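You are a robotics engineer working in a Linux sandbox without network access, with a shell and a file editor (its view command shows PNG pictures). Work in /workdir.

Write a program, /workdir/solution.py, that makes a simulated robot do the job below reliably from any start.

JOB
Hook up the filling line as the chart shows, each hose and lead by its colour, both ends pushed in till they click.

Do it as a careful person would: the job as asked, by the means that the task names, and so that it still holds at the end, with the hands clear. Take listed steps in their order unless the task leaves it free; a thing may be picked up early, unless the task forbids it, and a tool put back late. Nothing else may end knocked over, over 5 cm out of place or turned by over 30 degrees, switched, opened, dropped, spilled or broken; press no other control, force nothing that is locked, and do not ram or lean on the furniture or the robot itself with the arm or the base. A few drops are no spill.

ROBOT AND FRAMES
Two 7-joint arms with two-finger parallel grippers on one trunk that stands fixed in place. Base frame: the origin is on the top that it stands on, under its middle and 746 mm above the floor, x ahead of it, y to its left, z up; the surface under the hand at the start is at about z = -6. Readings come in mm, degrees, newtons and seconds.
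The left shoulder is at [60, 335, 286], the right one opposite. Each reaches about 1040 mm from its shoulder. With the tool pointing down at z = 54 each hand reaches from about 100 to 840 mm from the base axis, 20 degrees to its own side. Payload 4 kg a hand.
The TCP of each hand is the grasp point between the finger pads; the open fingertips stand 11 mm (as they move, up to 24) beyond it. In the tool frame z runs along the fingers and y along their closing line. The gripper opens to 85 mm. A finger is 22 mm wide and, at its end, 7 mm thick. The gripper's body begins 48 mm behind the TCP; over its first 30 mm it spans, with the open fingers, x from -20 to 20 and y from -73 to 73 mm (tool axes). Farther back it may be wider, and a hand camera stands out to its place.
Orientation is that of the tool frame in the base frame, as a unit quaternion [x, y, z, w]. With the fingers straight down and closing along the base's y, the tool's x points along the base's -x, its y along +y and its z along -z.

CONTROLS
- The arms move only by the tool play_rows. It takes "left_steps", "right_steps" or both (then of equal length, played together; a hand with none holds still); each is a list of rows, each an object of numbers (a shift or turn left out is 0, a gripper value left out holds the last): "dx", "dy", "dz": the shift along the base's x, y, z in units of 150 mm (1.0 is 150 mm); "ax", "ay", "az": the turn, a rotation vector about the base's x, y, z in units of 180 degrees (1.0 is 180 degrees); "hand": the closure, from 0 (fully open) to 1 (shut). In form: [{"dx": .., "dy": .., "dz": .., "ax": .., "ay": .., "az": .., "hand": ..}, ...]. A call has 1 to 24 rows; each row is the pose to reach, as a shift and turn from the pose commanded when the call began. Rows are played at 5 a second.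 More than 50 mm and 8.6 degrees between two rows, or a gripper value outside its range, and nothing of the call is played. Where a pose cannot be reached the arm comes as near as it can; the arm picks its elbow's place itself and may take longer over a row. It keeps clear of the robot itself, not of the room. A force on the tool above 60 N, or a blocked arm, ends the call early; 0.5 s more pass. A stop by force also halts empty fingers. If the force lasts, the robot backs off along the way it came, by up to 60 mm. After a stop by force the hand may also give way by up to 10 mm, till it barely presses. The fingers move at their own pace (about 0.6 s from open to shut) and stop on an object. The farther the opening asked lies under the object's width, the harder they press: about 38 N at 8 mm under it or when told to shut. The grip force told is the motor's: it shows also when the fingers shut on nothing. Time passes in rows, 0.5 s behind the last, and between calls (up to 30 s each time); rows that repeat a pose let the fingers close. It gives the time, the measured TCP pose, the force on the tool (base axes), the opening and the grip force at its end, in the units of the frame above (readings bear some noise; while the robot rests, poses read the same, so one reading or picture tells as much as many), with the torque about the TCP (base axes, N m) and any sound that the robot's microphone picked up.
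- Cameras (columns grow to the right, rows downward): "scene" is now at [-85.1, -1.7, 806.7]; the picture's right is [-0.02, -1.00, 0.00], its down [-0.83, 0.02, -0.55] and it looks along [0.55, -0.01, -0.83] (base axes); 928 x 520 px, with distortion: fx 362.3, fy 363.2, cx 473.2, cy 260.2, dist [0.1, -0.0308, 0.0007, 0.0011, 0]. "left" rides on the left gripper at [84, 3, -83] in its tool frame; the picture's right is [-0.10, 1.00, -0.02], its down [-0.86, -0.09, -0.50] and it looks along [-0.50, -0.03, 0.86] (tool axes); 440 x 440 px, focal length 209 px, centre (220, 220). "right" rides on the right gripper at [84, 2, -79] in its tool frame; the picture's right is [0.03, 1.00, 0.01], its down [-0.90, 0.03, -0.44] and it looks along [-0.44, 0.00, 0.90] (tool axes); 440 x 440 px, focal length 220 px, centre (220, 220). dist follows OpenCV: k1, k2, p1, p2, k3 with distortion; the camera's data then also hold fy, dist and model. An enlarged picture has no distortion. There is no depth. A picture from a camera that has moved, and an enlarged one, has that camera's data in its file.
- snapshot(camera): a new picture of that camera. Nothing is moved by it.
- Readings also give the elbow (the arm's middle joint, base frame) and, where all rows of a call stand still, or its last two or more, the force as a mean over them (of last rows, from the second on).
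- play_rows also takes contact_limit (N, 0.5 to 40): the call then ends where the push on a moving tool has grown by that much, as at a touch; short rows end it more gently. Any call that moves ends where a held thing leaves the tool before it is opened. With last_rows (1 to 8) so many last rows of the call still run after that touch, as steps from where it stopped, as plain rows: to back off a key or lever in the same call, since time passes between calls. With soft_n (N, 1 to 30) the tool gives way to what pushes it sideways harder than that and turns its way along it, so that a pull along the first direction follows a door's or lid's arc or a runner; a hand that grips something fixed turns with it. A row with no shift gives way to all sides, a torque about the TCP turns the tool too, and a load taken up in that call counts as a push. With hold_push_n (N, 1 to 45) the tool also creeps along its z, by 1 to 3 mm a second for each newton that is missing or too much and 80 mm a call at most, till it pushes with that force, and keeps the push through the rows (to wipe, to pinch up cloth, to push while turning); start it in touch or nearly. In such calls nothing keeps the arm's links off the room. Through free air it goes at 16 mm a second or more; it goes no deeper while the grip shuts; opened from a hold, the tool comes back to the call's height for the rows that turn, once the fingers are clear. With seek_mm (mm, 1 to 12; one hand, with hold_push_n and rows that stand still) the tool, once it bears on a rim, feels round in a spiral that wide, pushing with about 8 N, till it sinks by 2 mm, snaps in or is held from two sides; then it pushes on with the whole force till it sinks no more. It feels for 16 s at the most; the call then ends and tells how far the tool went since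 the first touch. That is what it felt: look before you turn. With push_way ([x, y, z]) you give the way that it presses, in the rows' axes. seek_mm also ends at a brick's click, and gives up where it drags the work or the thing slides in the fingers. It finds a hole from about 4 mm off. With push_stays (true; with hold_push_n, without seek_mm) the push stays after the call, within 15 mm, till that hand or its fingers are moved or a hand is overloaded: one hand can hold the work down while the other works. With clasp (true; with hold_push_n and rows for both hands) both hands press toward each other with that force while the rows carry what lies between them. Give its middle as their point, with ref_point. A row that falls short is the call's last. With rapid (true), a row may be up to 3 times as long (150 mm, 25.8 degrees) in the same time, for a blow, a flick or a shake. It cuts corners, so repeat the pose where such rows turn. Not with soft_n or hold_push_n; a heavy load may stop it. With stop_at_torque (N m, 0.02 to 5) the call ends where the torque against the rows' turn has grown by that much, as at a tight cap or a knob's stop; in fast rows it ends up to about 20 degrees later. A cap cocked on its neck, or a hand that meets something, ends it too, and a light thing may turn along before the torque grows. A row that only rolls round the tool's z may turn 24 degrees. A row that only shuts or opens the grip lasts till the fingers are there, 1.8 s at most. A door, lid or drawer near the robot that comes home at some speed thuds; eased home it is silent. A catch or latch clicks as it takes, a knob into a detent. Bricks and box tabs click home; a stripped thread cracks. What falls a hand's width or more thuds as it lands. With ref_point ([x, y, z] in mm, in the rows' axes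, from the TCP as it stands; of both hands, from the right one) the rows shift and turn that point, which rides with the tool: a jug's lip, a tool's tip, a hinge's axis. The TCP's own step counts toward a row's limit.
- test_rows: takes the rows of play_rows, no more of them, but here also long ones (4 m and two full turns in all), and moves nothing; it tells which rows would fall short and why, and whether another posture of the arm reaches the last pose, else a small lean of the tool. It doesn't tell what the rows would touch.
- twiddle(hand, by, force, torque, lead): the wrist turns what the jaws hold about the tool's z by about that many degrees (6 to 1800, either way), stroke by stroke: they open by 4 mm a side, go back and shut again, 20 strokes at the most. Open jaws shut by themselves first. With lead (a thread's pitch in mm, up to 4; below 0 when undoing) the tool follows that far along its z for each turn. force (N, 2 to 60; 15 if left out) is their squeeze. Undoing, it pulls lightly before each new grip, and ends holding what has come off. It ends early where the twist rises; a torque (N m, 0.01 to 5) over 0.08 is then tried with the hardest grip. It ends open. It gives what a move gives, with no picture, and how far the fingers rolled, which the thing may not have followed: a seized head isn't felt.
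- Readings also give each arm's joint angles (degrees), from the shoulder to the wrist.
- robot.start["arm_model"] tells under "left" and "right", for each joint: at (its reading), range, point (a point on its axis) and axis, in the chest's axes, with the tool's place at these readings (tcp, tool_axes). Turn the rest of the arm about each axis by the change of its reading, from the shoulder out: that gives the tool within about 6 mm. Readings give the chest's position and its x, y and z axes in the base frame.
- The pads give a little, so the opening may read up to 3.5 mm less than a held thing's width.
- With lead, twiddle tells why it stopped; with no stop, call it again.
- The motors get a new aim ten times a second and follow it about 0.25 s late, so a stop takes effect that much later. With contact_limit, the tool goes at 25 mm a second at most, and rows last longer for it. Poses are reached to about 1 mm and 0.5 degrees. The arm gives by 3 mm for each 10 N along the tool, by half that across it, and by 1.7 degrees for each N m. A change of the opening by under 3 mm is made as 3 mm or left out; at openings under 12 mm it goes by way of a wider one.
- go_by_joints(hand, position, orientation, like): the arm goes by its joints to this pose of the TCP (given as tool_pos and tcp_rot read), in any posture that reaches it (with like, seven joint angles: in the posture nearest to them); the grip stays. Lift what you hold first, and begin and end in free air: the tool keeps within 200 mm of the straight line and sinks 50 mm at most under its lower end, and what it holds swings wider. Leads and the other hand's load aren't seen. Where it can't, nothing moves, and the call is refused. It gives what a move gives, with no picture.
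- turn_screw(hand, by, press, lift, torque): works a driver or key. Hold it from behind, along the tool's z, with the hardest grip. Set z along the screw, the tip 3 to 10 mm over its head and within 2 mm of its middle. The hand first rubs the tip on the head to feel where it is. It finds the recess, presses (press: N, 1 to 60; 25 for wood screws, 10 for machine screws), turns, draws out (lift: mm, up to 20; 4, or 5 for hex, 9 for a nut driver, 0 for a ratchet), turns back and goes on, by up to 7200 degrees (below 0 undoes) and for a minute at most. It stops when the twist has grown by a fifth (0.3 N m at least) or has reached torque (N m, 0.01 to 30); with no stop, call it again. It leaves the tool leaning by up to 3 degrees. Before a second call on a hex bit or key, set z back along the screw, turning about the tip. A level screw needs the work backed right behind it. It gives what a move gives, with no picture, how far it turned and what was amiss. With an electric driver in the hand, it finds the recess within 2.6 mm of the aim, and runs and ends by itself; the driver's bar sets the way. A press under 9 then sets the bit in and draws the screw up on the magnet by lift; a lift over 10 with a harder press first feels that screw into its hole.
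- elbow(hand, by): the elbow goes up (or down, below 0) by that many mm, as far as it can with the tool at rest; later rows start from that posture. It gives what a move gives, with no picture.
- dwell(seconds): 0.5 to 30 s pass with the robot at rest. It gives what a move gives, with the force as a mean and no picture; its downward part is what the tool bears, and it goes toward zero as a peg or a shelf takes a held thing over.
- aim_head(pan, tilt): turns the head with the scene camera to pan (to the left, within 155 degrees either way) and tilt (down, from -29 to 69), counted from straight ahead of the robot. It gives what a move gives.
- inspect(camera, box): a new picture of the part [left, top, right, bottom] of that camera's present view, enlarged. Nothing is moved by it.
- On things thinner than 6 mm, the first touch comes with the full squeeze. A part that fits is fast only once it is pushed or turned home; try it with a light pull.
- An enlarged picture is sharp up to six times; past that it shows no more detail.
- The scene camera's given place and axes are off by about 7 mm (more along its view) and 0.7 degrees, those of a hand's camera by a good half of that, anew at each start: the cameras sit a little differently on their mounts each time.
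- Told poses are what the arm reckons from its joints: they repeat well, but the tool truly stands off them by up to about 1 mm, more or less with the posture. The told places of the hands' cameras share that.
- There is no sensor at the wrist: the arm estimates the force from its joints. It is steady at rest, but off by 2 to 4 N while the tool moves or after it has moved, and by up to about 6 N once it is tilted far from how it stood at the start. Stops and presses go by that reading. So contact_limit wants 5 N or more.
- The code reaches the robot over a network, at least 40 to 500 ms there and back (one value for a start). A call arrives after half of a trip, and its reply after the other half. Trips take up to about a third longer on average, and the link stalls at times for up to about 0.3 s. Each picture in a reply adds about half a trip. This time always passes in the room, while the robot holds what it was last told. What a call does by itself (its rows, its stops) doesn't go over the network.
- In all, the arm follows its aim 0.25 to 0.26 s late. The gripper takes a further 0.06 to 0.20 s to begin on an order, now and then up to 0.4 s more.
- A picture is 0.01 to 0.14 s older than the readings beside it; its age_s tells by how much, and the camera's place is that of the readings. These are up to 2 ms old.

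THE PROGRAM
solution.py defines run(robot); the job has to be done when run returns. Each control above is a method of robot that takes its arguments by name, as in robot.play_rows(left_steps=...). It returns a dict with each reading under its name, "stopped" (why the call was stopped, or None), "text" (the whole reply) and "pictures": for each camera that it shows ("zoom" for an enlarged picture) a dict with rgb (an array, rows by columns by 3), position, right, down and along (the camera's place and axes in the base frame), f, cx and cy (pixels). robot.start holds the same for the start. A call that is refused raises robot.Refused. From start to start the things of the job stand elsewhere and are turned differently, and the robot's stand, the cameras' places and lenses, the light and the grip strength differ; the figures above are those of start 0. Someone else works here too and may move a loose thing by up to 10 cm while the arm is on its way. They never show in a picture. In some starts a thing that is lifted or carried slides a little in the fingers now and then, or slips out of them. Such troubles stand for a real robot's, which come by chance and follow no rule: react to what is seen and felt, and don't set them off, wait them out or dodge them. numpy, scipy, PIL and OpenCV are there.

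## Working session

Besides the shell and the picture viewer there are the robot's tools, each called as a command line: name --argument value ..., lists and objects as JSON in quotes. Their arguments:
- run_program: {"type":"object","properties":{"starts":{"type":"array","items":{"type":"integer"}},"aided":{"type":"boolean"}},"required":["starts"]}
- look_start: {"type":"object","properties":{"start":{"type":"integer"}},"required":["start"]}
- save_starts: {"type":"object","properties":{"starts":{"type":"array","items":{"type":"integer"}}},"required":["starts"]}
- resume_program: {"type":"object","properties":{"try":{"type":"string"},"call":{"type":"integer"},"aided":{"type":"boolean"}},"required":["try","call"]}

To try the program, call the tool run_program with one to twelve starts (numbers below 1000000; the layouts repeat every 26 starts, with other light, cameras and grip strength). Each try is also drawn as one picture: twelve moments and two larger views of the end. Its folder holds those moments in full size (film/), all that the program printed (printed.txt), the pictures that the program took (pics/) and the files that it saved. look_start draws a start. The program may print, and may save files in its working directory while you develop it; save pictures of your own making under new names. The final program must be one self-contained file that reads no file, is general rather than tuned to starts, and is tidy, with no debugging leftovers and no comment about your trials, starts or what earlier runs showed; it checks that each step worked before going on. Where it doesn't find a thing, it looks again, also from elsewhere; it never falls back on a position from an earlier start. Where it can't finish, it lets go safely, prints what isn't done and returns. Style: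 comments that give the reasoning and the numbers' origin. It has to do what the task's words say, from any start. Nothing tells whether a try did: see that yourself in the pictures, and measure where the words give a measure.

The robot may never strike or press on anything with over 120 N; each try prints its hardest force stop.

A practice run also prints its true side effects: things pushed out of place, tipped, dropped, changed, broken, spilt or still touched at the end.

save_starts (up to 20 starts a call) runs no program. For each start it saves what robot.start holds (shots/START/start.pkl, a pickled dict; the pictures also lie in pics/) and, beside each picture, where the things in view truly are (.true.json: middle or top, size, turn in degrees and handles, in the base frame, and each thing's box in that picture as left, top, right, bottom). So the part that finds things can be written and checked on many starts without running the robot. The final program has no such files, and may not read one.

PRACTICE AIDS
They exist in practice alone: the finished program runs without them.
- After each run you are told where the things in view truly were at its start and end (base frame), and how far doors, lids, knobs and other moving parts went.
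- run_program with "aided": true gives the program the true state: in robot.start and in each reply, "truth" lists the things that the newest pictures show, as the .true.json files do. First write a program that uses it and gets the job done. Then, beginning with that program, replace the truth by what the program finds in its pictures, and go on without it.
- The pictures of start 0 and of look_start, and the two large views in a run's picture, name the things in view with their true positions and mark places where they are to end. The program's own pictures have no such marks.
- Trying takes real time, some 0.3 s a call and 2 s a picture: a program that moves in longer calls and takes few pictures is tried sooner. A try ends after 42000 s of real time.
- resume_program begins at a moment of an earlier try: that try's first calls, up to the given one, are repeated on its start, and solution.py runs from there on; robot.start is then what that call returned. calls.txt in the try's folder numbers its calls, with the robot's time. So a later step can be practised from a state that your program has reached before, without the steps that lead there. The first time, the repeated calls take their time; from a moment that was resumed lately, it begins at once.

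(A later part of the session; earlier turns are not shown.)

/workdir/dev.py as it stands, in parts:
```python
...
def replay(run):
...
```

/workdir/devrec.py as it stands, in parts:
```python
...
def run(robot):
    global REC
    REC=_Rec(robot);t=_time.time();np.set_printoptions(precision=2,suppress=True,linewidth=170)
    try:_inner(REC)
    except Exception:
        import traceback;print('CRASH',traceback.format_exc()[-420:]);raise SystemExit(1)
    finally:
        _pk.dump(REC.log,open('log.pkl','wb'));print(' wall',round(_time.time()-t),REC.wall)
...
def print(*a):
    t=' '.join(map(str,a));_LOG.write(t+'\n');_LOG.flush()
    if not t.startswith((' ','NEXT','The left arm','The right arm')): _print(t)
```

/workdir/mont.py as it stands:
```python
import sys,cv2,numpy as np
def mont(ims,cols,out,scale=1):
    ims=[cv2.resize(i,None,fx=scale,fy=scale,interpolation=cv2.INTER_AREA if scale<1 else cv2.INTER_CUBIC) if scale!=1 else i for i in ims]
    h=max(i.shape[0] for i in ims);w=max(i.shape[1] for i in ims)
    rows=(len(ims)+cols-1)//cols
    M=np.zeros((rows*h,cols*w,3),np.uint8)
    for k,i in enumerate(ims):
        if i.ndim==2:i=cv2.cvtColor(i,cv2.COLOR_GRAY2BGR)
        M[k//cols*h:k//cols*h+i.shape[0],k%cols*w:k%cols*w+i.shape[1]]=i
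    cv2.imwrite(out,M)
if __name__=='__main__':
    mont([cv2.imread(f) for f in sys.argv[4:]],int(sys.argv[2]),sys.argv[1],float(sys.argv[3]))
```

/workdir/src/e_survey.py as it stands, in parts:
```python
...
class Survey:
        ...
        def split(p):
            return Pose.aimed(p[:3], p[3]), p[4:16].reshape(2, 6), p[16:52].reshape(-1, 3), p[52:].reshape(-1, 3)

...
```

run_program --starts '[0,4,10,14,22,11]'

```text
start 0: the program ran to its end; ended at 894 s after 618 calls; force stops 0; side effects: none; picture: runs/020_start0/film.png
truly, at the start (base frame, mm): red hose middle [627.0, -101.0, -1.0]; red coupler middle [745.0, -89.0, 2.0], turned 101.0 degrees; red coupler middle [507.0, -100.0, 2.0], turned -93.0 degrees; yellow hose middle [769.0, 14.0, -1.0]; yellow coupler middle [884.0, 20.0, 2.0], turned -85.0 degrees; yellow coupler middle [654.0, 9.0, 2.0], turned 91.0 degrees; blue hose middle [735.0, 45.0, 1.0]; blue coupler middle [903.0, 66.0, 2.0], turned -71.0 degrees; blue coupler middle [574.0, 111.0, 2.0], turned 49.0 degrees; green hose middle [315.0, 116.0, -2.0]; green coupler middle [484.0, 58.0, 2.0], turned -115.0 degrees; green coupler middle [140.0, 158.0, 2.0], turned 77.0 degrees; white lead middle [387.0, 29.0, -3.0]; white plug middle [567.0, 60.0, 1.0], turned 129.0 degrees; white plug middle [202.0, 3.0, 1.0], turned -66.0 degrees; black lead middle [416.0, -95.0, -3.0]
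truly, at the end (base frame, mm): red hose middle [765.0, -55.0, 32.0]; red coupler middle [827.0, -115.0, 40.0], turned -179.0 degrees; red coupler middle [727.0, -120.0, 40.0], turned -178.0 degrees; yellow hose middle [645.0, -60.0, 37.0]; yellow coupler middle [677.0, -123.0, 41.0], turned 174.0 degrees; yellow coupler middle [607.0, -127.0, 40.0], turned -179.0 degrees; blue hose middle [447.0, -55.0, 27.0]; blue coupler middle [562.0, -130.0, 40.0], turned -176.0 degrees; blue coupler middle [353.0, -142.0, 40.0], turned 10.0 degrees; green hose middle [413.0, -56.0, 31.0]; green coupler middle [517.0, -132.0, 40.0], turned -168.0 degrees; green coupler middle [308.0, -144.0, 40.0], turned -177.0 degrees; white lead middle [344.0, -55.0, 19.0]; white plug middle [468.0, -136.0, 39.0], turned -173.0 degrees; white plug middle [238.0, -149.0, 40.0], turned 4.0 degrees; black lead middle [292.0, -62.0, 15.0]
All twelve ends are home as the chart shows.

start 4: the program ran to its end; ended at 1150 s after 620 calls; force stops 0; side effects: none; picture: runs/020_start4/film.png
truly, at the start (base frame, mm): red hose middle [728.0, 4.0, -4.0]; red coupler middle [828.0, 69.0, 0.0], turned 123.0 degrees; red coupler middle [632.0, -65.0, 0.0], turned -60.0 degrees; yellow hose middle [822.0, 94.0, -4.0]; yellow coupler middle [937.0, 101.0, 0.0], turned -90.0 degrees; yellow coupler middle [709.0, 74.0, 0.0], turned -71.0 degrees; blue hose middle [755.0, 238.0, -4.0]; blue coupler middle [924.0, 233.0, 0.0], turned -114.0 degrees; blue coupler middle [633.0, 137.0, 0.0], turned 156.0 degrees; green hose middle [170.0, -18.0, -4.0]; green coupler middle [339.0, 40.0, 0.0], turned 102.0 degrees; green coupler middle [6.0, -91.0, 0.0], turned 114.0 degrees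; white lead middle [363.0, -25.0, -6.0]; white plug middle [555.0, -24.0, -2.0], turned -97.0 degrees; white plug middle [194.0, -99.0, -2.0], turned 133.0 degrees; black lead middle [278.0, 114.0, -6.0]
truly, at the end (base frame, mm): red hose middle [761.0, -16.0, 27.0]; red coupler middle [829.0, -69.0, 38.0], turned 7.0 degrees; red coupler middle [730.0, -80.0, 37.0], turned 171.0 degrees; yellow hose middle [632.0, -26.0, 39.0]; yellow coupler middle [680.0, -85.0, 38.0], turned -174.0 degrees; yellow coupler middle [610.0, -93.0, 37.0], turned -171.0 degrees; blue hose middle [447.0, -28.0, 28.0]; blue coupler middle [566.0, -98.0, 38.0], turned -174.0 degrees; blue coupler middle [357.0, -120.0, 37.0], turned 180.0 degrees; green hose middle [414.0, -33.0, 23.0]; green coupler middle [521.0, -102.0, 37.0], turned -115.0 degrees; green coupler middle [312.0, -125.0, 38.0], turned -174.0 degrees; white lead middle [342.0, -35.0, 16.0]; white plug middle [471.0, -108.0, 38.0], turned -174.0 degrees; white plug middle [243.0, -133.0, 37.0], turned -175.0 degrees; black lead middle [291.0, -36.0, 20.0]
Trying again, since the red plug is no longer properly in the fingers.
Trying again, since the fingers did not close on the red cord alone.
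Trying again, since the fingers did not close on the red cord alone.
Trying again, since the red plug has turned too far in the fingers.
All twelve ends are home as the chart shows.

start 10: the program ran to its end; ended at 1508 s after 993 calls; force stops 0; side effects: none; picture: runs/020_start10/film.png
truly, at the start (base frame, mm): red hose middle [864.0, -134.0, 0.0]; red coupler middle [979.0, -159.0, 3.0], turned 83.0 degrees; red coupler middle [753.0, -87.0, 3.0], turned -119.0 degrees; yellow hose middle [673.0, 127.0, 0.0]; yellow coupler middle [788.0, 125.0, 3.0], turned 90.0 degrees; yellow coupler middle [558.0, 131.0, 3.0], turned -92.0 degrees; blue hose middle [840.0, 61.0, -1.0]; blue coupler middle [983.0, -41.0, 3.0], turned -139.0 degrees; blue coupler middle [671.0, 91.0, 3.0], turned 96.0 degrees; green hose middle [293.0, 78.0, -1.0]; green coupler middle [460.0, 72.0, 3.0], turned 111.0 degrees; green coupler middle [178.0, 189.0, 3.0], turned -156.0 degrees; white lead middle [483.0, -63.0, -2.0]; white plug middle [659.0, -100.0, 2.0], turned -134.0 degrees; white plug middle [315.0, -141.0, 2.0], turned 127.0 degrees; black lead middle [361.0, -57.0, -2.0]
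truly, at the end (base frame, mm): red hose middle [812.0, -114.0, 42.0]; red coupler middle [861.0, -178.0, 42.0], turned 11.0 degrees; red coupler middle [762.0, -180.0, 41.0], turned -1.0 degrees; yellow hose middle [683.0, -114.0, 35.0]; yellow coupler middle [712.0, -178.0, 41.0], turned -3.0 degrees; yellow coupler middle [642.0, -177.0, 40.0], turned 2.0 degrees; blue hose middle [488.0, -92.0, 28.0]; blue coupler middle [597.0, -176.0, 41.0], turned -13.0 degrees; blue coupler middle [387.0, -172.0, 41.0], turned 0.0 degrees; green hose middle [453.0, -91.0, 32.0]; green coupler middle [552.0, -175.0, 41.0], turned -2.0 degrees; green coupler middle [342.0, -171.0, 41.0], turned -1.0 degrees; white lead middle [384.0, -86.0, 19.0]; white plug middle [502.0, -175.0, 41.0], turned 179.0 degrees; white plug middle [272.0, -170.0, 41.0], turned 178.0 degrees; black lead middle [331.0, -81.0, 19.0]
Trying again, since the red plug is not where it was seen.
Trying again, since the red plug is not where it was seen.
Trying again, since the red plug is not where it was seen.
Trying again, since the red plug is not where it was seen.
Not done: URN OUT, BATTERY POWER.

start 14: the program ran to its end; ended at 826 s after 551 calls; force stops 0; side effects: none; picture: runs/020_start14/film.png
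truly, at the start (base frame, mm): red hose middle [730.0, -39.0, -4.0]; red coupler middle [849.0, -51.0, -1.0], turned 88.0 degrees; red coupler middle [613.0, -13.0, -1.0], turned -106.0 degrees; yellow hose middle [777.0, 93.0, -4.0]; yellow coupler middle [891.0, 80.0, -1.0], turned -92.0 degrees; yellow coupler middle [667.0, 122.0, -1.0], turned 74.0 degrees; blue hose middle [751.0, 201.0, -5.0]; blue coupler middle [899.0, 127.0, -1.0], turned -142.0 degrees; blue coupler middle [606.0, 148.0, -1.0], turned 137.0 degrees; green hose middle [332.0, 161.0, -5.0]; green coupler middle [482.0, 249.0, -1.0], turned 136.0 degrees; green coupler middle [165.0, 161.0, -1.0], turned -109.0 degrees; white lead middle [284.0, 47.0, -5.0]; white plug middle [466.0, -12.0, -2.0], turned -120.0 degrees; white plug middle [109.0, 11.0, -2.0], turned 127.0 degrees; black lead middle [242.0, -23.0, -6.0]
truly, at the end (base frame, mm): red hose middle [764.0, -47.0, 32.0]; red coupler middle [821.0, -108.0, 37.0], turned 4.0 degrees; red coupler middle [722.0, -113.0, 37.0], turned 3.0 degrees; yellow hose middle [641.0, -53.0, 33.0]; yellow coupler middle [672.0, -115.0, 37.0], turned 113.0 degrees; yellow coupler middle [602.0, -119.0, 37.0], turned -180.0 degrees; blue hose middle [442.0, -44.0, 28.0]; blue coupler middle [557.0, -121.0, 37.0], turned -179.0 degrees; blue coupler middle [347.0, -132.0, 37.0], turned -178.0 degrees; green hose middle [409.0, -47.0, 24.0]; green coupler middle [512.0, -123.0, 37.0], turned -1.0 degrees; green coupler middle [302.0, -134.0, 37.0], turned 2.0 degrees; white lead middle [340.0, -46.0, 14.0]; white plug middle [462.0, -127.0, 37.0], turned -176.0 degrees; white plug middle [232.0, -137.0, 37.0], turned -178.0 degrees; black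 lead middle [282.0, -45.0, 14.0]
Trying again, since the left arm finds no clear way.
All twelve ends are home as the chart shows.

start 22: the program ran to its end; ended at 801 s after 509 calls; force stops 0; side effects: none; picture: runs/020_start22/film.png
truly, at the start (base frame, mm): red hose middle [420.0, 117.0, -2.0]; red coupler middle [438.0, 236.0, 2.0], turned -12.0 degrees; red coupler middle [416.0, -2.0, 2.0], turned -180.0 degrees; yellow hose middle [333.0, 177.0, -1.0]; yellow coupler middle [364.0, 288.0, 2.0], turned -13.0 degrees; yellow coupler middle [284.0, 74.0, 1.0], turned 154.0 degrees; blue hose middle [231.0, 295.0, -2.0]; blue coupler middle [240.0, 475.0, 2.0], turned -10.0 degrees; blue coupler middle [260.0, 120.0, 2.0], turned 15.0 degrees; green hose middle [262.0, -258.0, -2.0]; green coupler middle [164.0, -118.0, 2.0], turned -126.0 degrees; green coupler middle [261.0, -423.0, 2.0], turned -23.0 degrees; white lead middle [303.0, -152.0, -2.0]; white plug middle [387.0, 4.0, 0.0], turned 122.0 degrees; white plug middle [357.0, -316.0, 0.0], turned 45.0 degrees; black lead middle [295.0, -259.0, -4.0]
truly, at the end (base frame, mm): red hose middle [412.0, 225.0, 35.0]; red coupler middle [477.0, 280.0, 40.0], turned 91.0 degrees; red coupler middle [475.0, 180.0, 40.0], turned -74.0 degrees; yellow hose middle [410.0, 103.0, 35.0]; yellow coupler middle [475.0, 130.0, 39.0], turned -91.0 degrees; yellow coupler middle [474.0, 60.0, 39.0], turned -91.0 degrees; blue hose middle [389.0, -95.0, 30.0]; blue coupler middle [473.0, 15.0, 39.0], turned -94.0 degrees; blue coupler middle [469.0, -195.0, 39.0], turned 96.0 degrees; green hose middle [389.0, -129.0, 27.0]; green coupler middle [472.0, -30.0, 39.0],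 turned 88.0 degrees; green coupler middle [469.0, -240.0, 39.0], turned -96.0 degrees; white lead middle [384.0, -200.0, 18.0]; white plug middle [472.0, -80.0, 39.0], turned -85.0 degrees; white plug middle [469.0, -310.0, 39.0], turned 90.0 degrees; black lead middle [379.0, -249.0, 17.0]
All twelve ends are home as the chart shows.

start 11: the program ran to its end; ended at 1119 s after 648 calls; force stops 0; side effects: none; picture: runs/020_start11/film.png
truly, at the start (base frame, mm): red hose middle [392.0, 27.0, -3.0]; red coupler middle [356.0, 140.0, -1.0], turned 2.0 degrees; red coupler middle [414.0, -91.0, -2.0], turned -173.0 degrees; yellow hose middle [386.0, 83.0, -5.0]; yellow coupler middle [311.0, 169.0, -2.0], turned -133.0 degrees; yellow coupler middle [438.0, -17.0, -2.0], turned 20.0 degrees; blue hose middle [199.0, 3.0, -5.0]; blue coupler middle [192.0, 176.0, -2.0], turned -165.0 degrees; blue coupler middle [139.0, -163.0, -2.0], turned -34.0 degrees; green hose middle [297.0, -471.0, -5.0]; green coupler middle [239.0, -300.0, -2.0], turned 22.0 degrees; green coupler middle [338.0, -645.0, -2.0], turned -170.0 degrees; white lead middle [467.0, -487.0, -7.0]; white plug middle [388.0, -318.0, -3.0], turned -136.0 degrees; white plug middle [435.0, -663.0, -3.0], turned -50.0 degrees; black lead middle [363.0, -340.0, -7.0]
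truly, at the end (base frame, mm): red hose middle [412.0, 50.0, 32.0]; red coupler middle [475.0, 107.0, 37.0], turned -92.0 degrees; red coupler middle [477.0, 7.0, 36.0], turned -90.0 degrees; yellow hose middle [413.0, -72.0, 31.0]; yellow coupler middle [477.0, -43.0, 36.0], turned -87.0 degrees; yellow coupler middle [477.0, -114.0, 36.0], turned -87.0 degrees; blue hose middle [397.0, -269.0, 27.0]; blue coupler middle [478.0, -158.0, 36.0], turned 90.0 degrees; blue coupler middle [479.0, -368.0, 36.0], turned 91.0 degrees; green hose middle [397.0, -304.0, 23.0]; green coupler middle [478.0, -203.0, 36.0], turned -89.0 degrees; green coupler middle [479.0, -413.0, 36.0], turned 132.0 degrees; white lead middle [404.0, -386.0, 13.0]; white plug middle [479.0, -253.0, 36.0], turned -91.0 degrees; white plug middle [481.0, -483.0, 36.0], turned 92.0 degrees; black lead middle [390.0, -427.0, 12.0]
Trying again, since the white plug has turned too far in the fingers.
Trying again, since the white plug is no longer properly in the fingers.
Trying again, since a finger came down on something beside the white cord.
Trying again, since the white plug is no longer properly in the fingers.
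Trying again, since the left arm finds no clear way.
All twelve ends are home as the chart shows.
```

```bash
cd /workdir && cat > ctx.sh <<'E'
#!/bin/bash
# lines before each trouble
grep -v "another way" runs/$1/log.txt | grep -B${2:-4} -E "Trying again|Stopped|JUDGE.*(False|None)" | cut -c1-${3:-190}
E
chmod +x ctx.sh; for s in 4 11; do echo == $s; ./ctx.sh 020_start$s 6; done
```

```text
== 4
  lying red [862.5  97.8   1.6] h19.9 r-2.8 2.8 0.99
  HOOK left URN OUT swing -104 at [-175.   52.    8.] h104 lean 30 roll -8 endroll 15 open 22 slide 30 cost 27.5 to [-70.  -0.]
  lying red [862.1  97.9   0.3] h19.9 r-2.0 1.5 0.99
  took left gap 15.9 grip 41.9 off [-0.5  -0.02  0.44]
  held [-2.6 -0.1 -0.2] h0.0 r0.2 0.18
  held [ 3.1  0.3 -3.6] h0.0 r-28.3 0.42
Trying again, since the red plug is no longer properly in the fingers.
  STOP 92 stopped in row 3 (left hand): the force on the tool changed by as much as was asked; the c None
NEXT red [(27, [-187.0, 36.0], 'left')] call 98
  lying red [841.5  99.2   1.7] h1.7 r-0.8 2.9 1.0
  HOOK left URN OUT swing -86 at [-178.   31.    8.] h86 lean 30 roll 0 endroll 15 open 22 slide 44 cost 16.2 to [-70.  -0.]
  lying red [840.8  99.1   0.5] h1.9 r-0.2 1.7 0.99
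  took left gap 7.5 grip 41.7 off [-0.38  0.09  0.27]
Trying again, since the fingers did not close on the red cord alone.
NEXT red [(17, [-189.0, 7.0], 'left')] call 114
  lying red [812.1  98.3   1.7] h-6.7 r-0.8 2.9 0.99
  HOOK left URN OUT swing -77 at [-180.    1.    8.] h77 lean 30 roll 0 endroll 15 open 22 slide 54 cost 22.5 to [-70.  -0.]
  lying red [812.2  98.5   0.5] h-6.7 r-0.4 1.6 0.98
  took left gap 7.5 grip 41.5 off [ 0.5  -0.72  0.94]
Trying again, since the fingers did not close on the red cord alone.
--
  HOOK left URN OUT swing -82 at [-190.  -26.   13.] h82 lean 30 roll 0 endroll 15 open 22 slide 26 cost 14.4 to [-70.  -0.]
  lying red [787.  105.4   3.5] h-2.0 r2.0 4.6 0.67
  took left gap 15.9 grip 42.2 off [0.   0.01 0.5 ]
  held [-6.8  0.4 -0.2] h-0.2 r0.4 0.54
  held [-7.4  0.7  5. ] h0.3 r9.9 0.96
  hole None
Trying again, since the red plug has turned too far in the fingers.
--
  lying white [ 189.5 -104.9    0.4] h-136.9 r-3.7 2.6 0.87
  took right gap 14.1 grip 41.9 off [-0.01 -0.22  0.09]
  held [-0.1  0.2  0.9] h-0.3 r0.9 0.86
  hole [ 0.   -0.04 -0.48]
  push cap 31 [-0.2  0.4] -16.6:0 -14.1:-0 -11.8:2 -10.3:5 -7.6:5 -6.4:9 -5.4:11 -4.3:13 -1.3:12! [-0.3  0.5]
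  standout [-1.4 -0.2  0.6] h0.5 r1.5 1.0
  JUDGE SWITCH START False
== 11
  HOOK left PUMP START swing -58 at [ -76. -332.   12.] h58 lean 10 roll 0 endroll 0 open 26 slide 0 cost 2.0 to [-120. -360.]
  lying white [ 413.8 -225.1   -0.2] h58.4 r-2.5 3.1 0.88
  took left gap 14.0 grip 46.9 off [-0.55 -0.08  0.43]
  held [-0.5  0.1 -0.3] h0.2 r-0.4 0.58
  held [0.9 0.2 7.2] h0.1 r22.6 0.49
  hole [ 0.    0.53 -0.43]
Trying again, since the white plug has turned too far in the fingers.
--
  lying white [ 383.  -244.5    0.9] h37.0 r-3.1 4.2 0.88
  HOOK left PUMP START swing -37 at [-106. -349.    7.] h37 lean 10 roll 0 endroll 0 open 20 slide 8 cost 4.0 to [-120. -360.]
  lying white [ 382.8 -244.6   -0.5] h37.0 r-2.4 2.8 0.9
  took left gap 14.0 grip 47.0 off [-0.09  0.19 -0.08]
  held [-1.2  0.  -0.3] h0.3 r-0.4 0.56
  held [10.2  0.   6.2] h0.1 r5.3 0.32
Trying again, since the white plug is no longer properly in the fingers.
NEXT white [(13, [-107.0, -357.0], 'left')] call 134
  lying white [ 382.1 -245.3    0.7] h35.1 r-3.4 4.0 0.88
  HOOK left PUMP START swing -35 at [-106. -350.    7.] h35 lean 10 roll 0 endroll 0 open 26 slide 0 cost 1.5 to [-120. -360.]
  lying white [ 382.  -245.7   -0.7] h35.2 r-2.4 2.6 0.91
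Trying again, since a finger came down on something beside the white cord.
--
  lying white [ 294.9 -203.     1.5] h37.7 r-4.4 4.8 0.87
  HOOK left PUMP START swing -37 at [-195. -308.   12.] h37 lean 10 roll 0 endroll 0 open 26 slide 0 cost 1.6 to [-120. -360.]
  lying white [ 294.3 -203.    -0.1] h37.6 r-3.0 3.2 0.87
  took left gap 14.0 grip 46.8 off [0.17 0.11 0.23]
  held [-0.7  0.2 -0.3] h0.2 r-0.5 0.53
  held [10.9  0.3  6.5] h0.1 r6.7 0.33
Trying again, since the white plug is no longer properly in the fingers.
--
  JUDGE NOZZLES A True
NEXT blue [(6, [-287.0, -261.0], 'left')] call 572
  REFUSED go_by_joints left [18.5, -6.4, 3.5, 72.0, -123.8, -58.7, -51.5] [-147.2, 25.0, -159.0, 72.0, -153.9, -104.6, -58.1] [41.8, 11.2, 10.9, 72.6, -87.6, -14.7, -34.7]
  REFUSED go_by_joints left [18.5, -6.4, 3.5, 72.0, -123.8, -58.7, -51.5] [-147.2, 25.0, -159.0, 72.0, -153.9, -104.6, -58.1] [37.1, 10.5, 11.0, 72.9, -93.5, -18.4, -34.5]
  REFUSED go_by_joints left [18.5, -6.4, 3.5, 72.0, -123.8, -58.7, -51.5] [-147.2, 25.0, -159.0, 72.0, -153.9, -104.6, -58.1] [28.8, 7.0, 7.8, 74.2, -103.3, -30.9, -42.8]
  REFUSED go_by_joints left [18.5, -6.4, 3.5, 72.0, -123.8, -58.7, -51.5] [-147.2, 25.0, -159.0, 72.0, -153.9, -104.6, -58.1] [37.4, 9.6, 9.1, 77.0, -89.2, -20.7, -38.6]
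Trying again, since the left arm finds no clear way.
```

```bash
cd /workdir && grep -vE "hole|another way|took|held|lying" runs/020_start10/log.txt | grep -vE "JUDGE.*True" | cut -c1-170 | awk '/push/{print substr($0,1,28) " ... " substr($0,length($0)-45); next} {print}' | grep -vE "standout \[ ?-?0\.[0-9]? .* (1.0|0.[89][0-9]?)$"
```

```text
NEXT red [(62, [-121.0, -123.0], None), (31, [-44.0, 134.0], None)] call 37
Trying again, since the red plug is not where it was seen.
NEXT red [(62, [-121.0, -123.0], None), (41, [-44.0, 134.0], None)] call 39
Trying again, since the red plug is not where it was seen.
NEXT red [(61, [-121.0, -123.0], None), (51, [-44.0, 134.0], None)] call 41
Trying again, since the red plug is not where it was seen.
NEXT white [(7, [-45.0, -557.0], 'right'), (29, [-92.0, -194.0], 'right')] call 43
  HOOK right SWITCH START swing 52 at [ -37. -554.   11.] h-52 lean 10 roll 0 endroll 0 open 26 slide 0 cost 2.1 to [-120. -590.]
  push cap 33 [ 0.1 -0.3] -1 ... :4 -8.0:7 -6.9:10 -6.0:12 -2.2:10! [-0.3  0.9]
  standout [-1.1 -0.   0.6] h0.1 r1.6 0.98
NEXT white [(6, [-141.0, -277.0], 'right')] call 74
  HOOK right PUMP START swing -72 at [-130. -281.    7.] h72 lean 10 roll 0 endroll 0 open 26 slide 0 cost 2.0 to [-120. -360.]
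  push cap 43 [0.7 0.6] -17. ... 6:5 -5.7:7 -4.9:9 -4.1:12 -1.6:12! [-0.2 -0.1]
NEXT black [(17, [-209.0, -302.0], 'right'), (7, [-137.0, -699.0], 'left')] call 106
  HOOK left BATTERY POWER swing 120 at [-127. -697.    7.] h-120 lean 10 roll 0 endroll 0 open 26 slide 0 cost 3.4 to [-120. -665.]
  push cap 49 [ 0.3 -0.9] -1 ... .3:1 -9.6:5 -9.3:11 -4.9:8 -2.0:8! [-0.   0.7]
  standout [-1.7 -0.1  0.4] h-0.2 r0.8 0.95
  JUDGE BATTERY POWER False
  AGAIN left BATTERY POWER at [ -29. -665.   46.] h-0 lean 10 roll 0 endroll 0 open 24 slide 0 cost 3.4 to [ -19. -665.]
  standout [-1.   0.1  0.6] h-0.1 r1.6 0.96
  push cap 46 [ 0.  -0.5] -2 ... 38 -2.1:40 -2.1:43 -2.1:45 -2.0:47 [ 0.2 -0.5]
NEXT black [(4, [-213.0, -326.0], 'right')] call 157
  HOOK right PUMP POWER swing -98 at [-203. -328.    7.] h98 lean 10 roll 0 endroll 0 open 26 slide 0 cost 2.4 to [-120. -405.]
  push cap 39 [ 0.  -0.3] -1 ... 5:1 -6.0:4 -5.2:7 -4.3:10 -0.6:10! [-0.2  0. ]
NEXT blue [(5, [-288.0, -211.0], 'left'), (32, [-154.0, 128.0], None)] call 188
  HOOK left NOZZLES A swing 83 at [-279. -206.    8.] h-83 lean 10 roll 8 endroll 0 open 22 slide 0 cost 8.8 to [-120. -475.]
  push cap 40 [ 0.1 -0.4] -1 ... 2 -5.9:15 -5.4:17 -3.7:18 -1.0:20! [-0.4  0.7]
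NEXT blue [(5, [-280.0, -244.0], 'right')] call 223
  HOOK right PUMP A swing -119 at [-268. -247.    8.] h119 lean 10 roll 0 endroll 0 open 28 slide 0 cost 2.8 to [-120. -265.]
  push cap 36 [-0.3 -0. ] -1 ... 2:15 -4.9:18 -4.0:20 -3.9:23 0.3:22! [0.2 0.1]
NEXT green [(12, [-388.0, -696.0], 'right'), (8, [-272.0, -394.0], 'right')] call 259
  HOOK right PUMP B swing -113 at [-262. -396.    8.] h113 lean 10 roll 0 endroll 0 open 28 slide 0 cost 2.2 to [-120. -310.]
  push cap 41 [-0.5  0.1] -1 ... 17 -4.6:22 -4.4:24 -3.2:26 0.0:25! [-0.2  0. ]
NEXT green [(5, [-312.0, -507.0], 'right')] call 296
  HOOK right NOZZLES B swing 130 at [-303. -507.    8.] h-130 lean 10 roll 0 endroll 0 open 28 slide 0 cost 2.8 to [-120. -520.]
  push cap 45 [ 0.2 -0.2] -1 ... 7 -6.0:22 -5.2:25 -3.8:27 -1.3:29! [-0.4  0.8]
NEXT red [(61, [-121.0, -123.0], None), (61, [-44.0, 134.0], None)] call 331
  TOW right r 8 at [-94. -92.   8.] h62 lean 20 roll 0 endroll 0 open 28 slide 0 cost 3.5 to [-153. -121.]
NEXT yellow [(10, [-329.0, -323.0], 'left'), (7, [-328.0, -63.0], 'left')] call 348
  HOOK left FILTER OUT swing -91 at [-315.  -67.    8.] h91 lean 10 roll 0 endroll 15 open 28 slide 0 cost 5.5 to [-120. -150.]
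  STOP 380 stopped in row 1 (left hand): the arm was blocked; the commanded pose is now the measured  None
  push cap 32 [-0.  -0.3] -1 ... 24 -4.2:24 -4.2:28 -4.1:29 -3.8:33 [-0.5  0.1]
  standout [-3.3 -0.6  0. ] h-0.1 r0.0 0.98
  standout [-2.   0.2  0.5] h-0.2 r0.7 1.0
  JUDGE FILTER OUT False
  AGAIN left FILTER OUT at [ -29. -150.   46.] h-0 lean 10 roll 15 endroll 15 open 26 slide 0 cost 13.1 to [ -19. -150.]
  standout [-2.6 -0.1  0.4] h-0.2 r0.5 0.98
  push cap 39 [-0.3 -0.3] -2 ... 19 -3.2:21 -3.0:25 -1.6:26 0.5:27! [-1.  -1.4]
NEXT yellow [(14, [-256.0, -184.0], 'right'), (39, [-35.0, -114.0], None)] call 415
  HOOK right PUMP IN swing 168 at [-245. -184.   10.] h-168 lean 20 roll 0 endroll 0 open 28 slide 0 cost 8.6 to [ -70. -220.]
  push cap 30 [-0.   0.5] -1 ... :11 -8.1:13 -7.5:16 -6.8:19 -2.8:19! [0.2 1.1]
NEXT red [(54, [-168.0, -160.0], None), (28, [-70.0, 89.0], None)] call 451
Trying again, since the red plug is not where it was seen.
NEXT red [(54, [-167.0, -157.0], None), (38, [-70.0, 89.0], None)] call 469
  TOW left r 3.5 at [-113.   -6.    4.] h57 lean 35 roll 0 endroll 0 open 22 slide 0 cost 10.7 to [-186. -137.]
NEXT red [(26, [-237.0, -289.0], 'left'), (21, [-164.0, -31.0], None)] call 490
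  TOW left r 8 at [-154.  -37.    8.] h68 lean 35 roll 0 endroll 0 open 28 slide 0 cost 5.7 to [-220. -173.]
NEXT red [(17, [-317.0, -412.0], 'left'), (13, [-232.0, -162.0], 'right')] call 508
  HOOK right URN OUT swing -59 at [-223. -164.    8.] h59 lean 10 roll 0 endroll 30 open 28 slide 0 cost 11.7 to [-70.  -0.]
  STOP 540 stopped in row 1 (right hand): the arm was blocked; the commanded pose is now the measured None
  push cap 29 [ 0.1 -0. ] -1 ... 18 -2.5:20 -2.2:22 -2.0:24 -2.0:27 [-0.1 -1. ]
  standout [-3.9 -0.5 -0.2] h0.7 r-0.2 1.0
  standout [-1.9  0.1  0.5] h0.2 r0.7 1.0
  JUDGE URN OUT False
  AGAIN right URN OUT at [-29.   0.  46.] h-0 lean 10 roll 30 endroll 30 open 26 slide 0 cost 18.9 to [-19.   0.]
  standout [0.5 0.7 0.5] h-0.4 r1.0 0.78
  STOP 565 stopped in row 1 (right hand): the arm was blocked; the commanded pose is now the measured None
  push cap 29 [-0.5 -0.4] -1 ... 16 -1.5:18 -1.5:20 -1.4:22 -1.3:25 [-0.9  1.1]
  standout [ 0.7  0.  -0.1] h0.8 r-0.9 0.75
  JUDGE URN OUT False
  AGAIN right URN OUT at [-29.   0.  46.] h-0 lean 10 roll 30 endroll 30 open 26 slide 0 cost 19.0 to [-19.   0.]
  STOP 590 stopped in row 1 (right hand): the arm was blocked; the commanded pose is now the measured None
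  push cap 29 [-0.1  0.1] -1 ... 17 -1.2:19 -1.2:22 -1.3:25 -1.3:26 [-0.1  0.8]
  standout [ 1.8  1.3 -0.1] h0.7 r-0.8 0.74
  JUDGE URN OUT False
NEXT red [(20, [-256.0, -77.0], None)] call 599
  TOW left r 8 at [-220.  -58.   13.] h32 lean 20 roll 0 endroll 0 open 28 slide 0 cost 6.5 to [ -95. -125.]
NEXT red [(20, [-153.0, -172.0], None)] call 617
  TOW right r 8 at [-138. -138.    8.] h84 lean 20 roll 0 endroll 0 open 28 slide 0 cost 6.9 to [-177.  -87.]
NEXT red [(20, [-216.0, -134.0], None)] call 636
  TOW left r 8 at [-189. -107.    8.] h56 lean 20 roll 0 endroll 0 open 28 slide 0 cost 5.3 to [-144. -134.]
NEXT red [(30, [-160.0, -167.0], None)] call 655
  TOW right r 8 at [-146. -133.    8.] h85 lean 20 roll 0 endroll 0 open 28 slide 0 cost 6.6 to [-185.  -83.]
NEXT red [(30, [-221.0, -128.0], None)] call 672
  TOW left r 8 at [-193.  -98.    8.] h58 lean 20 roll 0 endroll 0 open 28 slide 0 cost 5.5 to [-148. -125.]
NEXT red [(30, [-169.0, -162.0], None)] call 690
  TOW left r 8 at [-154. -125.    8.] h85 lean 20 roll 0 endroll 0 open 28 slide 0 cost 7.1 to [-193.  -76.]
NEXT red [(40, [-225.0, -123.0], None)] call 707
  TOW left r 8 at [-197.  -91.    8.] h60 lean 20 roll 0 endroll 0 open 28 slide 0 cost 5.6 to [-152. -118.]
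NEXT red [(30, [-173.0, -157.0], None)] call 725
  TOW left r 8 at [-160. -120.    8.] h89 lean 35 roll 0 endroll 0 open 28 slide 0 cost 7.9 to [-199.  -71.]
NEXT red [(40, [-227.0, -118.0], None)] call 744
  TOW left r 8 at [-201.  -85.    8.] h63 lean 20 roll 0 endroll 0 open 28 slide 0 cost 8.7 to [-156. -113.]
NEXT red [(40, [-172.0, -153.0], None)] call 762
  TOW left r 3.5 at [-143.  -34.    4.] h65 lean 35 roll 0 endroll 0 open 22 slide 0 cost 10.5 to [-43. -32.]
NEXT red [(60, [-218.0, -116.0], None)] call 778
  TOW right r 8 at [-193.  -94.   25.] h58 lean 20 roll 0 endroll 0 open 28 slide 0 cost 7.6 to [-147. -120.]
NEXT red [(70, [-162.0, -154.0], None), (78, [-160.0, -140.0], None)] call 797
  HOOK right FILTER IN swing 91 at [-151. -156.   12.] h-91 lean 10 roll 0 endroll 15 open 28 slide 0 cost 9.0 to [ -70. -100.]
  push cap 31 [ 0.1 -0.1] -1 ... :13 -5.1:15 -4.7:17 -4.1:20 -0.2:18! [ 0. -0.]
  standout [1.2 0.3 0.2] h-0.3 r-0.1 1.0
  standout [-2.3 -0.  -0.3] h-0.7 r-1.6 0.89
  JUDGE URN OUT False
  standout [ 1.  -0.5  0.1] h0.1 r0.0 0.98
  standout [-1.5 -0.6  0.2] h0.4 r0.3 0.94
  JUDGE PUMP START False
  standout [-1.  -0.2  0.3] h-0.3 r0.5 0.99
  standout [-1.4 -0.1  0. ] h0.0 r0.1 0.97
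  JUDGE SWITCH START False
  standout [-1.5 -0.5  0.1] h-0.0 r0.0 0.97
  JUDGE BATTERY POWER False
  AGAIN right SWITCH START at [ -29. -590.   46.] h-0 lean 10 roll 0 endroll 0 open 24 slide 0 cost 3.2 to [ -19. -590.]
  standout [-2.   0.2  0.5] h-0.2 r1.2 1.0
  push cap 39 [-0.1 -0.4] -2 ... 40 -2.9:42 -2.9:45 -2.8:47 -2.7:49 [-0.4 -0.3]
  standout [-1.   0.1  0.5] h-0.1 r1.3 1.0
  AGAIN right PUMP START at [ -29. -360.   46.] h-0 lean 10 roll 0 endroll 0 open 24 slide 0 cost 4.6 to [ -19. -360.]
  standout [-1.  -0.   0.5] h0.3 r1.3 0.82
  STOP 904 stopped in row 1 (right hand): the arm was blocked; the commanded pose is now the measured None
  push cap 44 [-0.6  0.8] -1 ... 0.4:33 0.4:37 0.4:40 0.4:43 0.5:44 [-0.4  1.4]
  standout [0.5 0.  0.3] h-0.0 r0.7 0.78
  AGAIN right BATTERY POWER at [ -29. -665.   46.] h-0 lean 10 roll 0 endroll 0 open 24 slide 0 cost 4.7 to [ -19. -665.]
  standout [-1.   0.2  0.3] h0.2 r0.7 0.97
  STOP 930 stopped in row 1 (right hand): the arm was blocked; the commanded pose is now the measured None
  push cap 37 [0.4 0.9] -2.3 ... 33 -2.4:35 -2.4:38 -2.3:40 -2.3:41 [-0.2  1. ]
  standout [-1.2  0.2  0.3] h-1.2 r0.6 0.89
  standout [-2.5  0.2 -0.2] h-0.9 r-1.3 0.76
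  JUDGE URN OUT False
  standout [1.8 0.3 0.1] h0.0 r-0.1 0.98
  standout [-1.3 -0.5 -0. ] h0.1 r-0.3 0.74
  standout [-1.3 -0.3 -0. ] h-1.6 r-0.1 0.98
  JUDGE BATTERY POWER False
  standout [-2.1  0.2 -0.2] h-0.8 r-1.4 0.83
  JUDGE URN OUT False
  standout [-1.1 -0.7 -0. ] h0.2 r-0.2 0.67
  standout [-1.6  0.2 -0. ] h-1.5 r-0.2 0.99
  JUDGE BATTERY POWER False
Not done: URN OUT, BATTERY POWER.
 wall 1585 {'play_rows': [539, 990.6], 'go_by_joints': [220, 360.6], 'aim_head': [1, 0.6], 'snapshot': [33, 16.1], 'inspect': [200, 123.9]}
```

```bash
cd /workdir && grep -h REFUSED runs/020_*/log.txt | awk '{$1="";$2="";print}' | python3 -c "
import sys,re
for l in sys.stdin:
    h=l.split()[0];v=[[round(x) for x in eval(s)] for s in re.findall(r'\[.*?\]',l)]
    print(h[0],v[h=='right'],'->',v[2],'other',v[h!='right'][:4])" | uniq -w 40; cat >> dev.py <<'E'
def loglines(run): return open(f'/workdir/runs/{run}/log.txt').read().splitlines()
def show(run,calls,cols=4,h=330):
    rig,out,view=replay(run);ims=[]
    for i,cam,fn,rd in out:
        if i in calls:
            im=cv2.imread(fn);s=h/max(im.shape[:2]);im=cv2.resize(im,None,fx=s,fy=s,interpolation=cv2.INTER_AREA);c=np.zeros((h,h,3),np.uint8);c[:im.shape[0],:im.shape[1]]=im[:h,:h]
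            cv2.putText(c,f'{run[4:]} {i} {cam}',(3,14),0,0.45,(255,0,255),1);ims.append(c)
    return ims
def sheet(ims,cols=4,fn='/workdir/v/a.png'):
    ims=list(ims)+[np.zeros_like(ims[0])]*(-len(ims)%cols);cv2.imwrite(fn,np.vstack([np.hstack(ims[i:i+cols]) for i in range(0,len(ims),cols)]))
E
rm -f v/a.png; python3 -c "
from dev import *
a=show('020_start4',range(74,125));b=show('020_start11',range(95,130))
rig,out,view=replay('020_start4');k=[o[1]!='scene' for o in out if 74<=o[0]<125];a=[x for x,y in zip(a,k) if y]
rig,out,view=replay('020_start11');k=[o[1]!='scene' for o in out if 95<=o[0]<130];b=[x for x,y in zip(b,k) if y]
sheet(a[:10]+b[-2:])"
```

```text
l [18, -6, 4, 72, -124, -59, -52] -> [42, 11, 11, 73, -88, -15, -35] other [-147, 25, -159, 72]
l [18, -6, 4, 72, -124, -59, -52] -> [37, 10, 11, 73, -94, -18, -34] other [-147, 25, -159, 72]
l [18, -6, 4, 72, -124, -59, -52] -> [29, 7, 8, 74, -103, -31, -43] other [-147, 25, -159, 72]
l [18, -6, 4, 72, -124, -59, -52] -> [37, 10, 9, 77, -89, -21, -39] other [-147, 25, -159, 72]
l [19, -6, 3, 72, -123, -59, -39] -> [42, 11, 11, 73, -87, -15, -26] other [-147, 25, -159, 72]
l [19, -6, 3, 72, -123, -59, -39] -> [37, 10, 11, 73, -93, -18, -26] other [-147, 25, -159, 72]
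l [19, -6, 3, 72, -123, -59, -39] -> [29, 7, 8, 75, -103, -31, -32] other [-147, 25, -159, 72]
l [4, -2, -3, 64, -38, 65, -118] -> [6, 20, -9, 57, -75, 27, -89] other [1, -24, 0, 72]
l [6, -6, 7, 72, -126, -58, 29] -> [15, 12, 16, 72, -93, -14, 13] other [0, -24, 0, 72]
l [6, -6, 7, 72, -126, -58, 29] -> [13, 7, 14, 72, -99, -20, 13] other [0, -24, 0, 72]
l [6, -6, 7, 72, -126, -58, 29] -> [10, 8, 12, 74, -107, -30, 22] other [0, -24, 0, 72]
l [6, -6, 7, 72, -126, -58, 29] -> [5, 9, 17, 73, -91, -12, 20] other [0, -24, 0, 72]
l [4, -6, 4, 72, -126, -58, 16] -> [15, 12, 16, 73, -93, -14, 4] other [0, -24, 0, 72]
l [4, -6, 4, 72, -126, -58, 16] -> [12, 7, 12, 72, -99, -20, 3] other [0, -24, 0, 72]
l [4, -6, 4, 72, -126, -58, 16] -> [11, 6, 12, 75, -108, -30, 9] other [0, -24, 0, 72]
l [4, -2, -10, 66, 130, -55, 67] -> [5, 20, -22, 60, 102, -7, 55] other [-1, -24, 0, 72]
```

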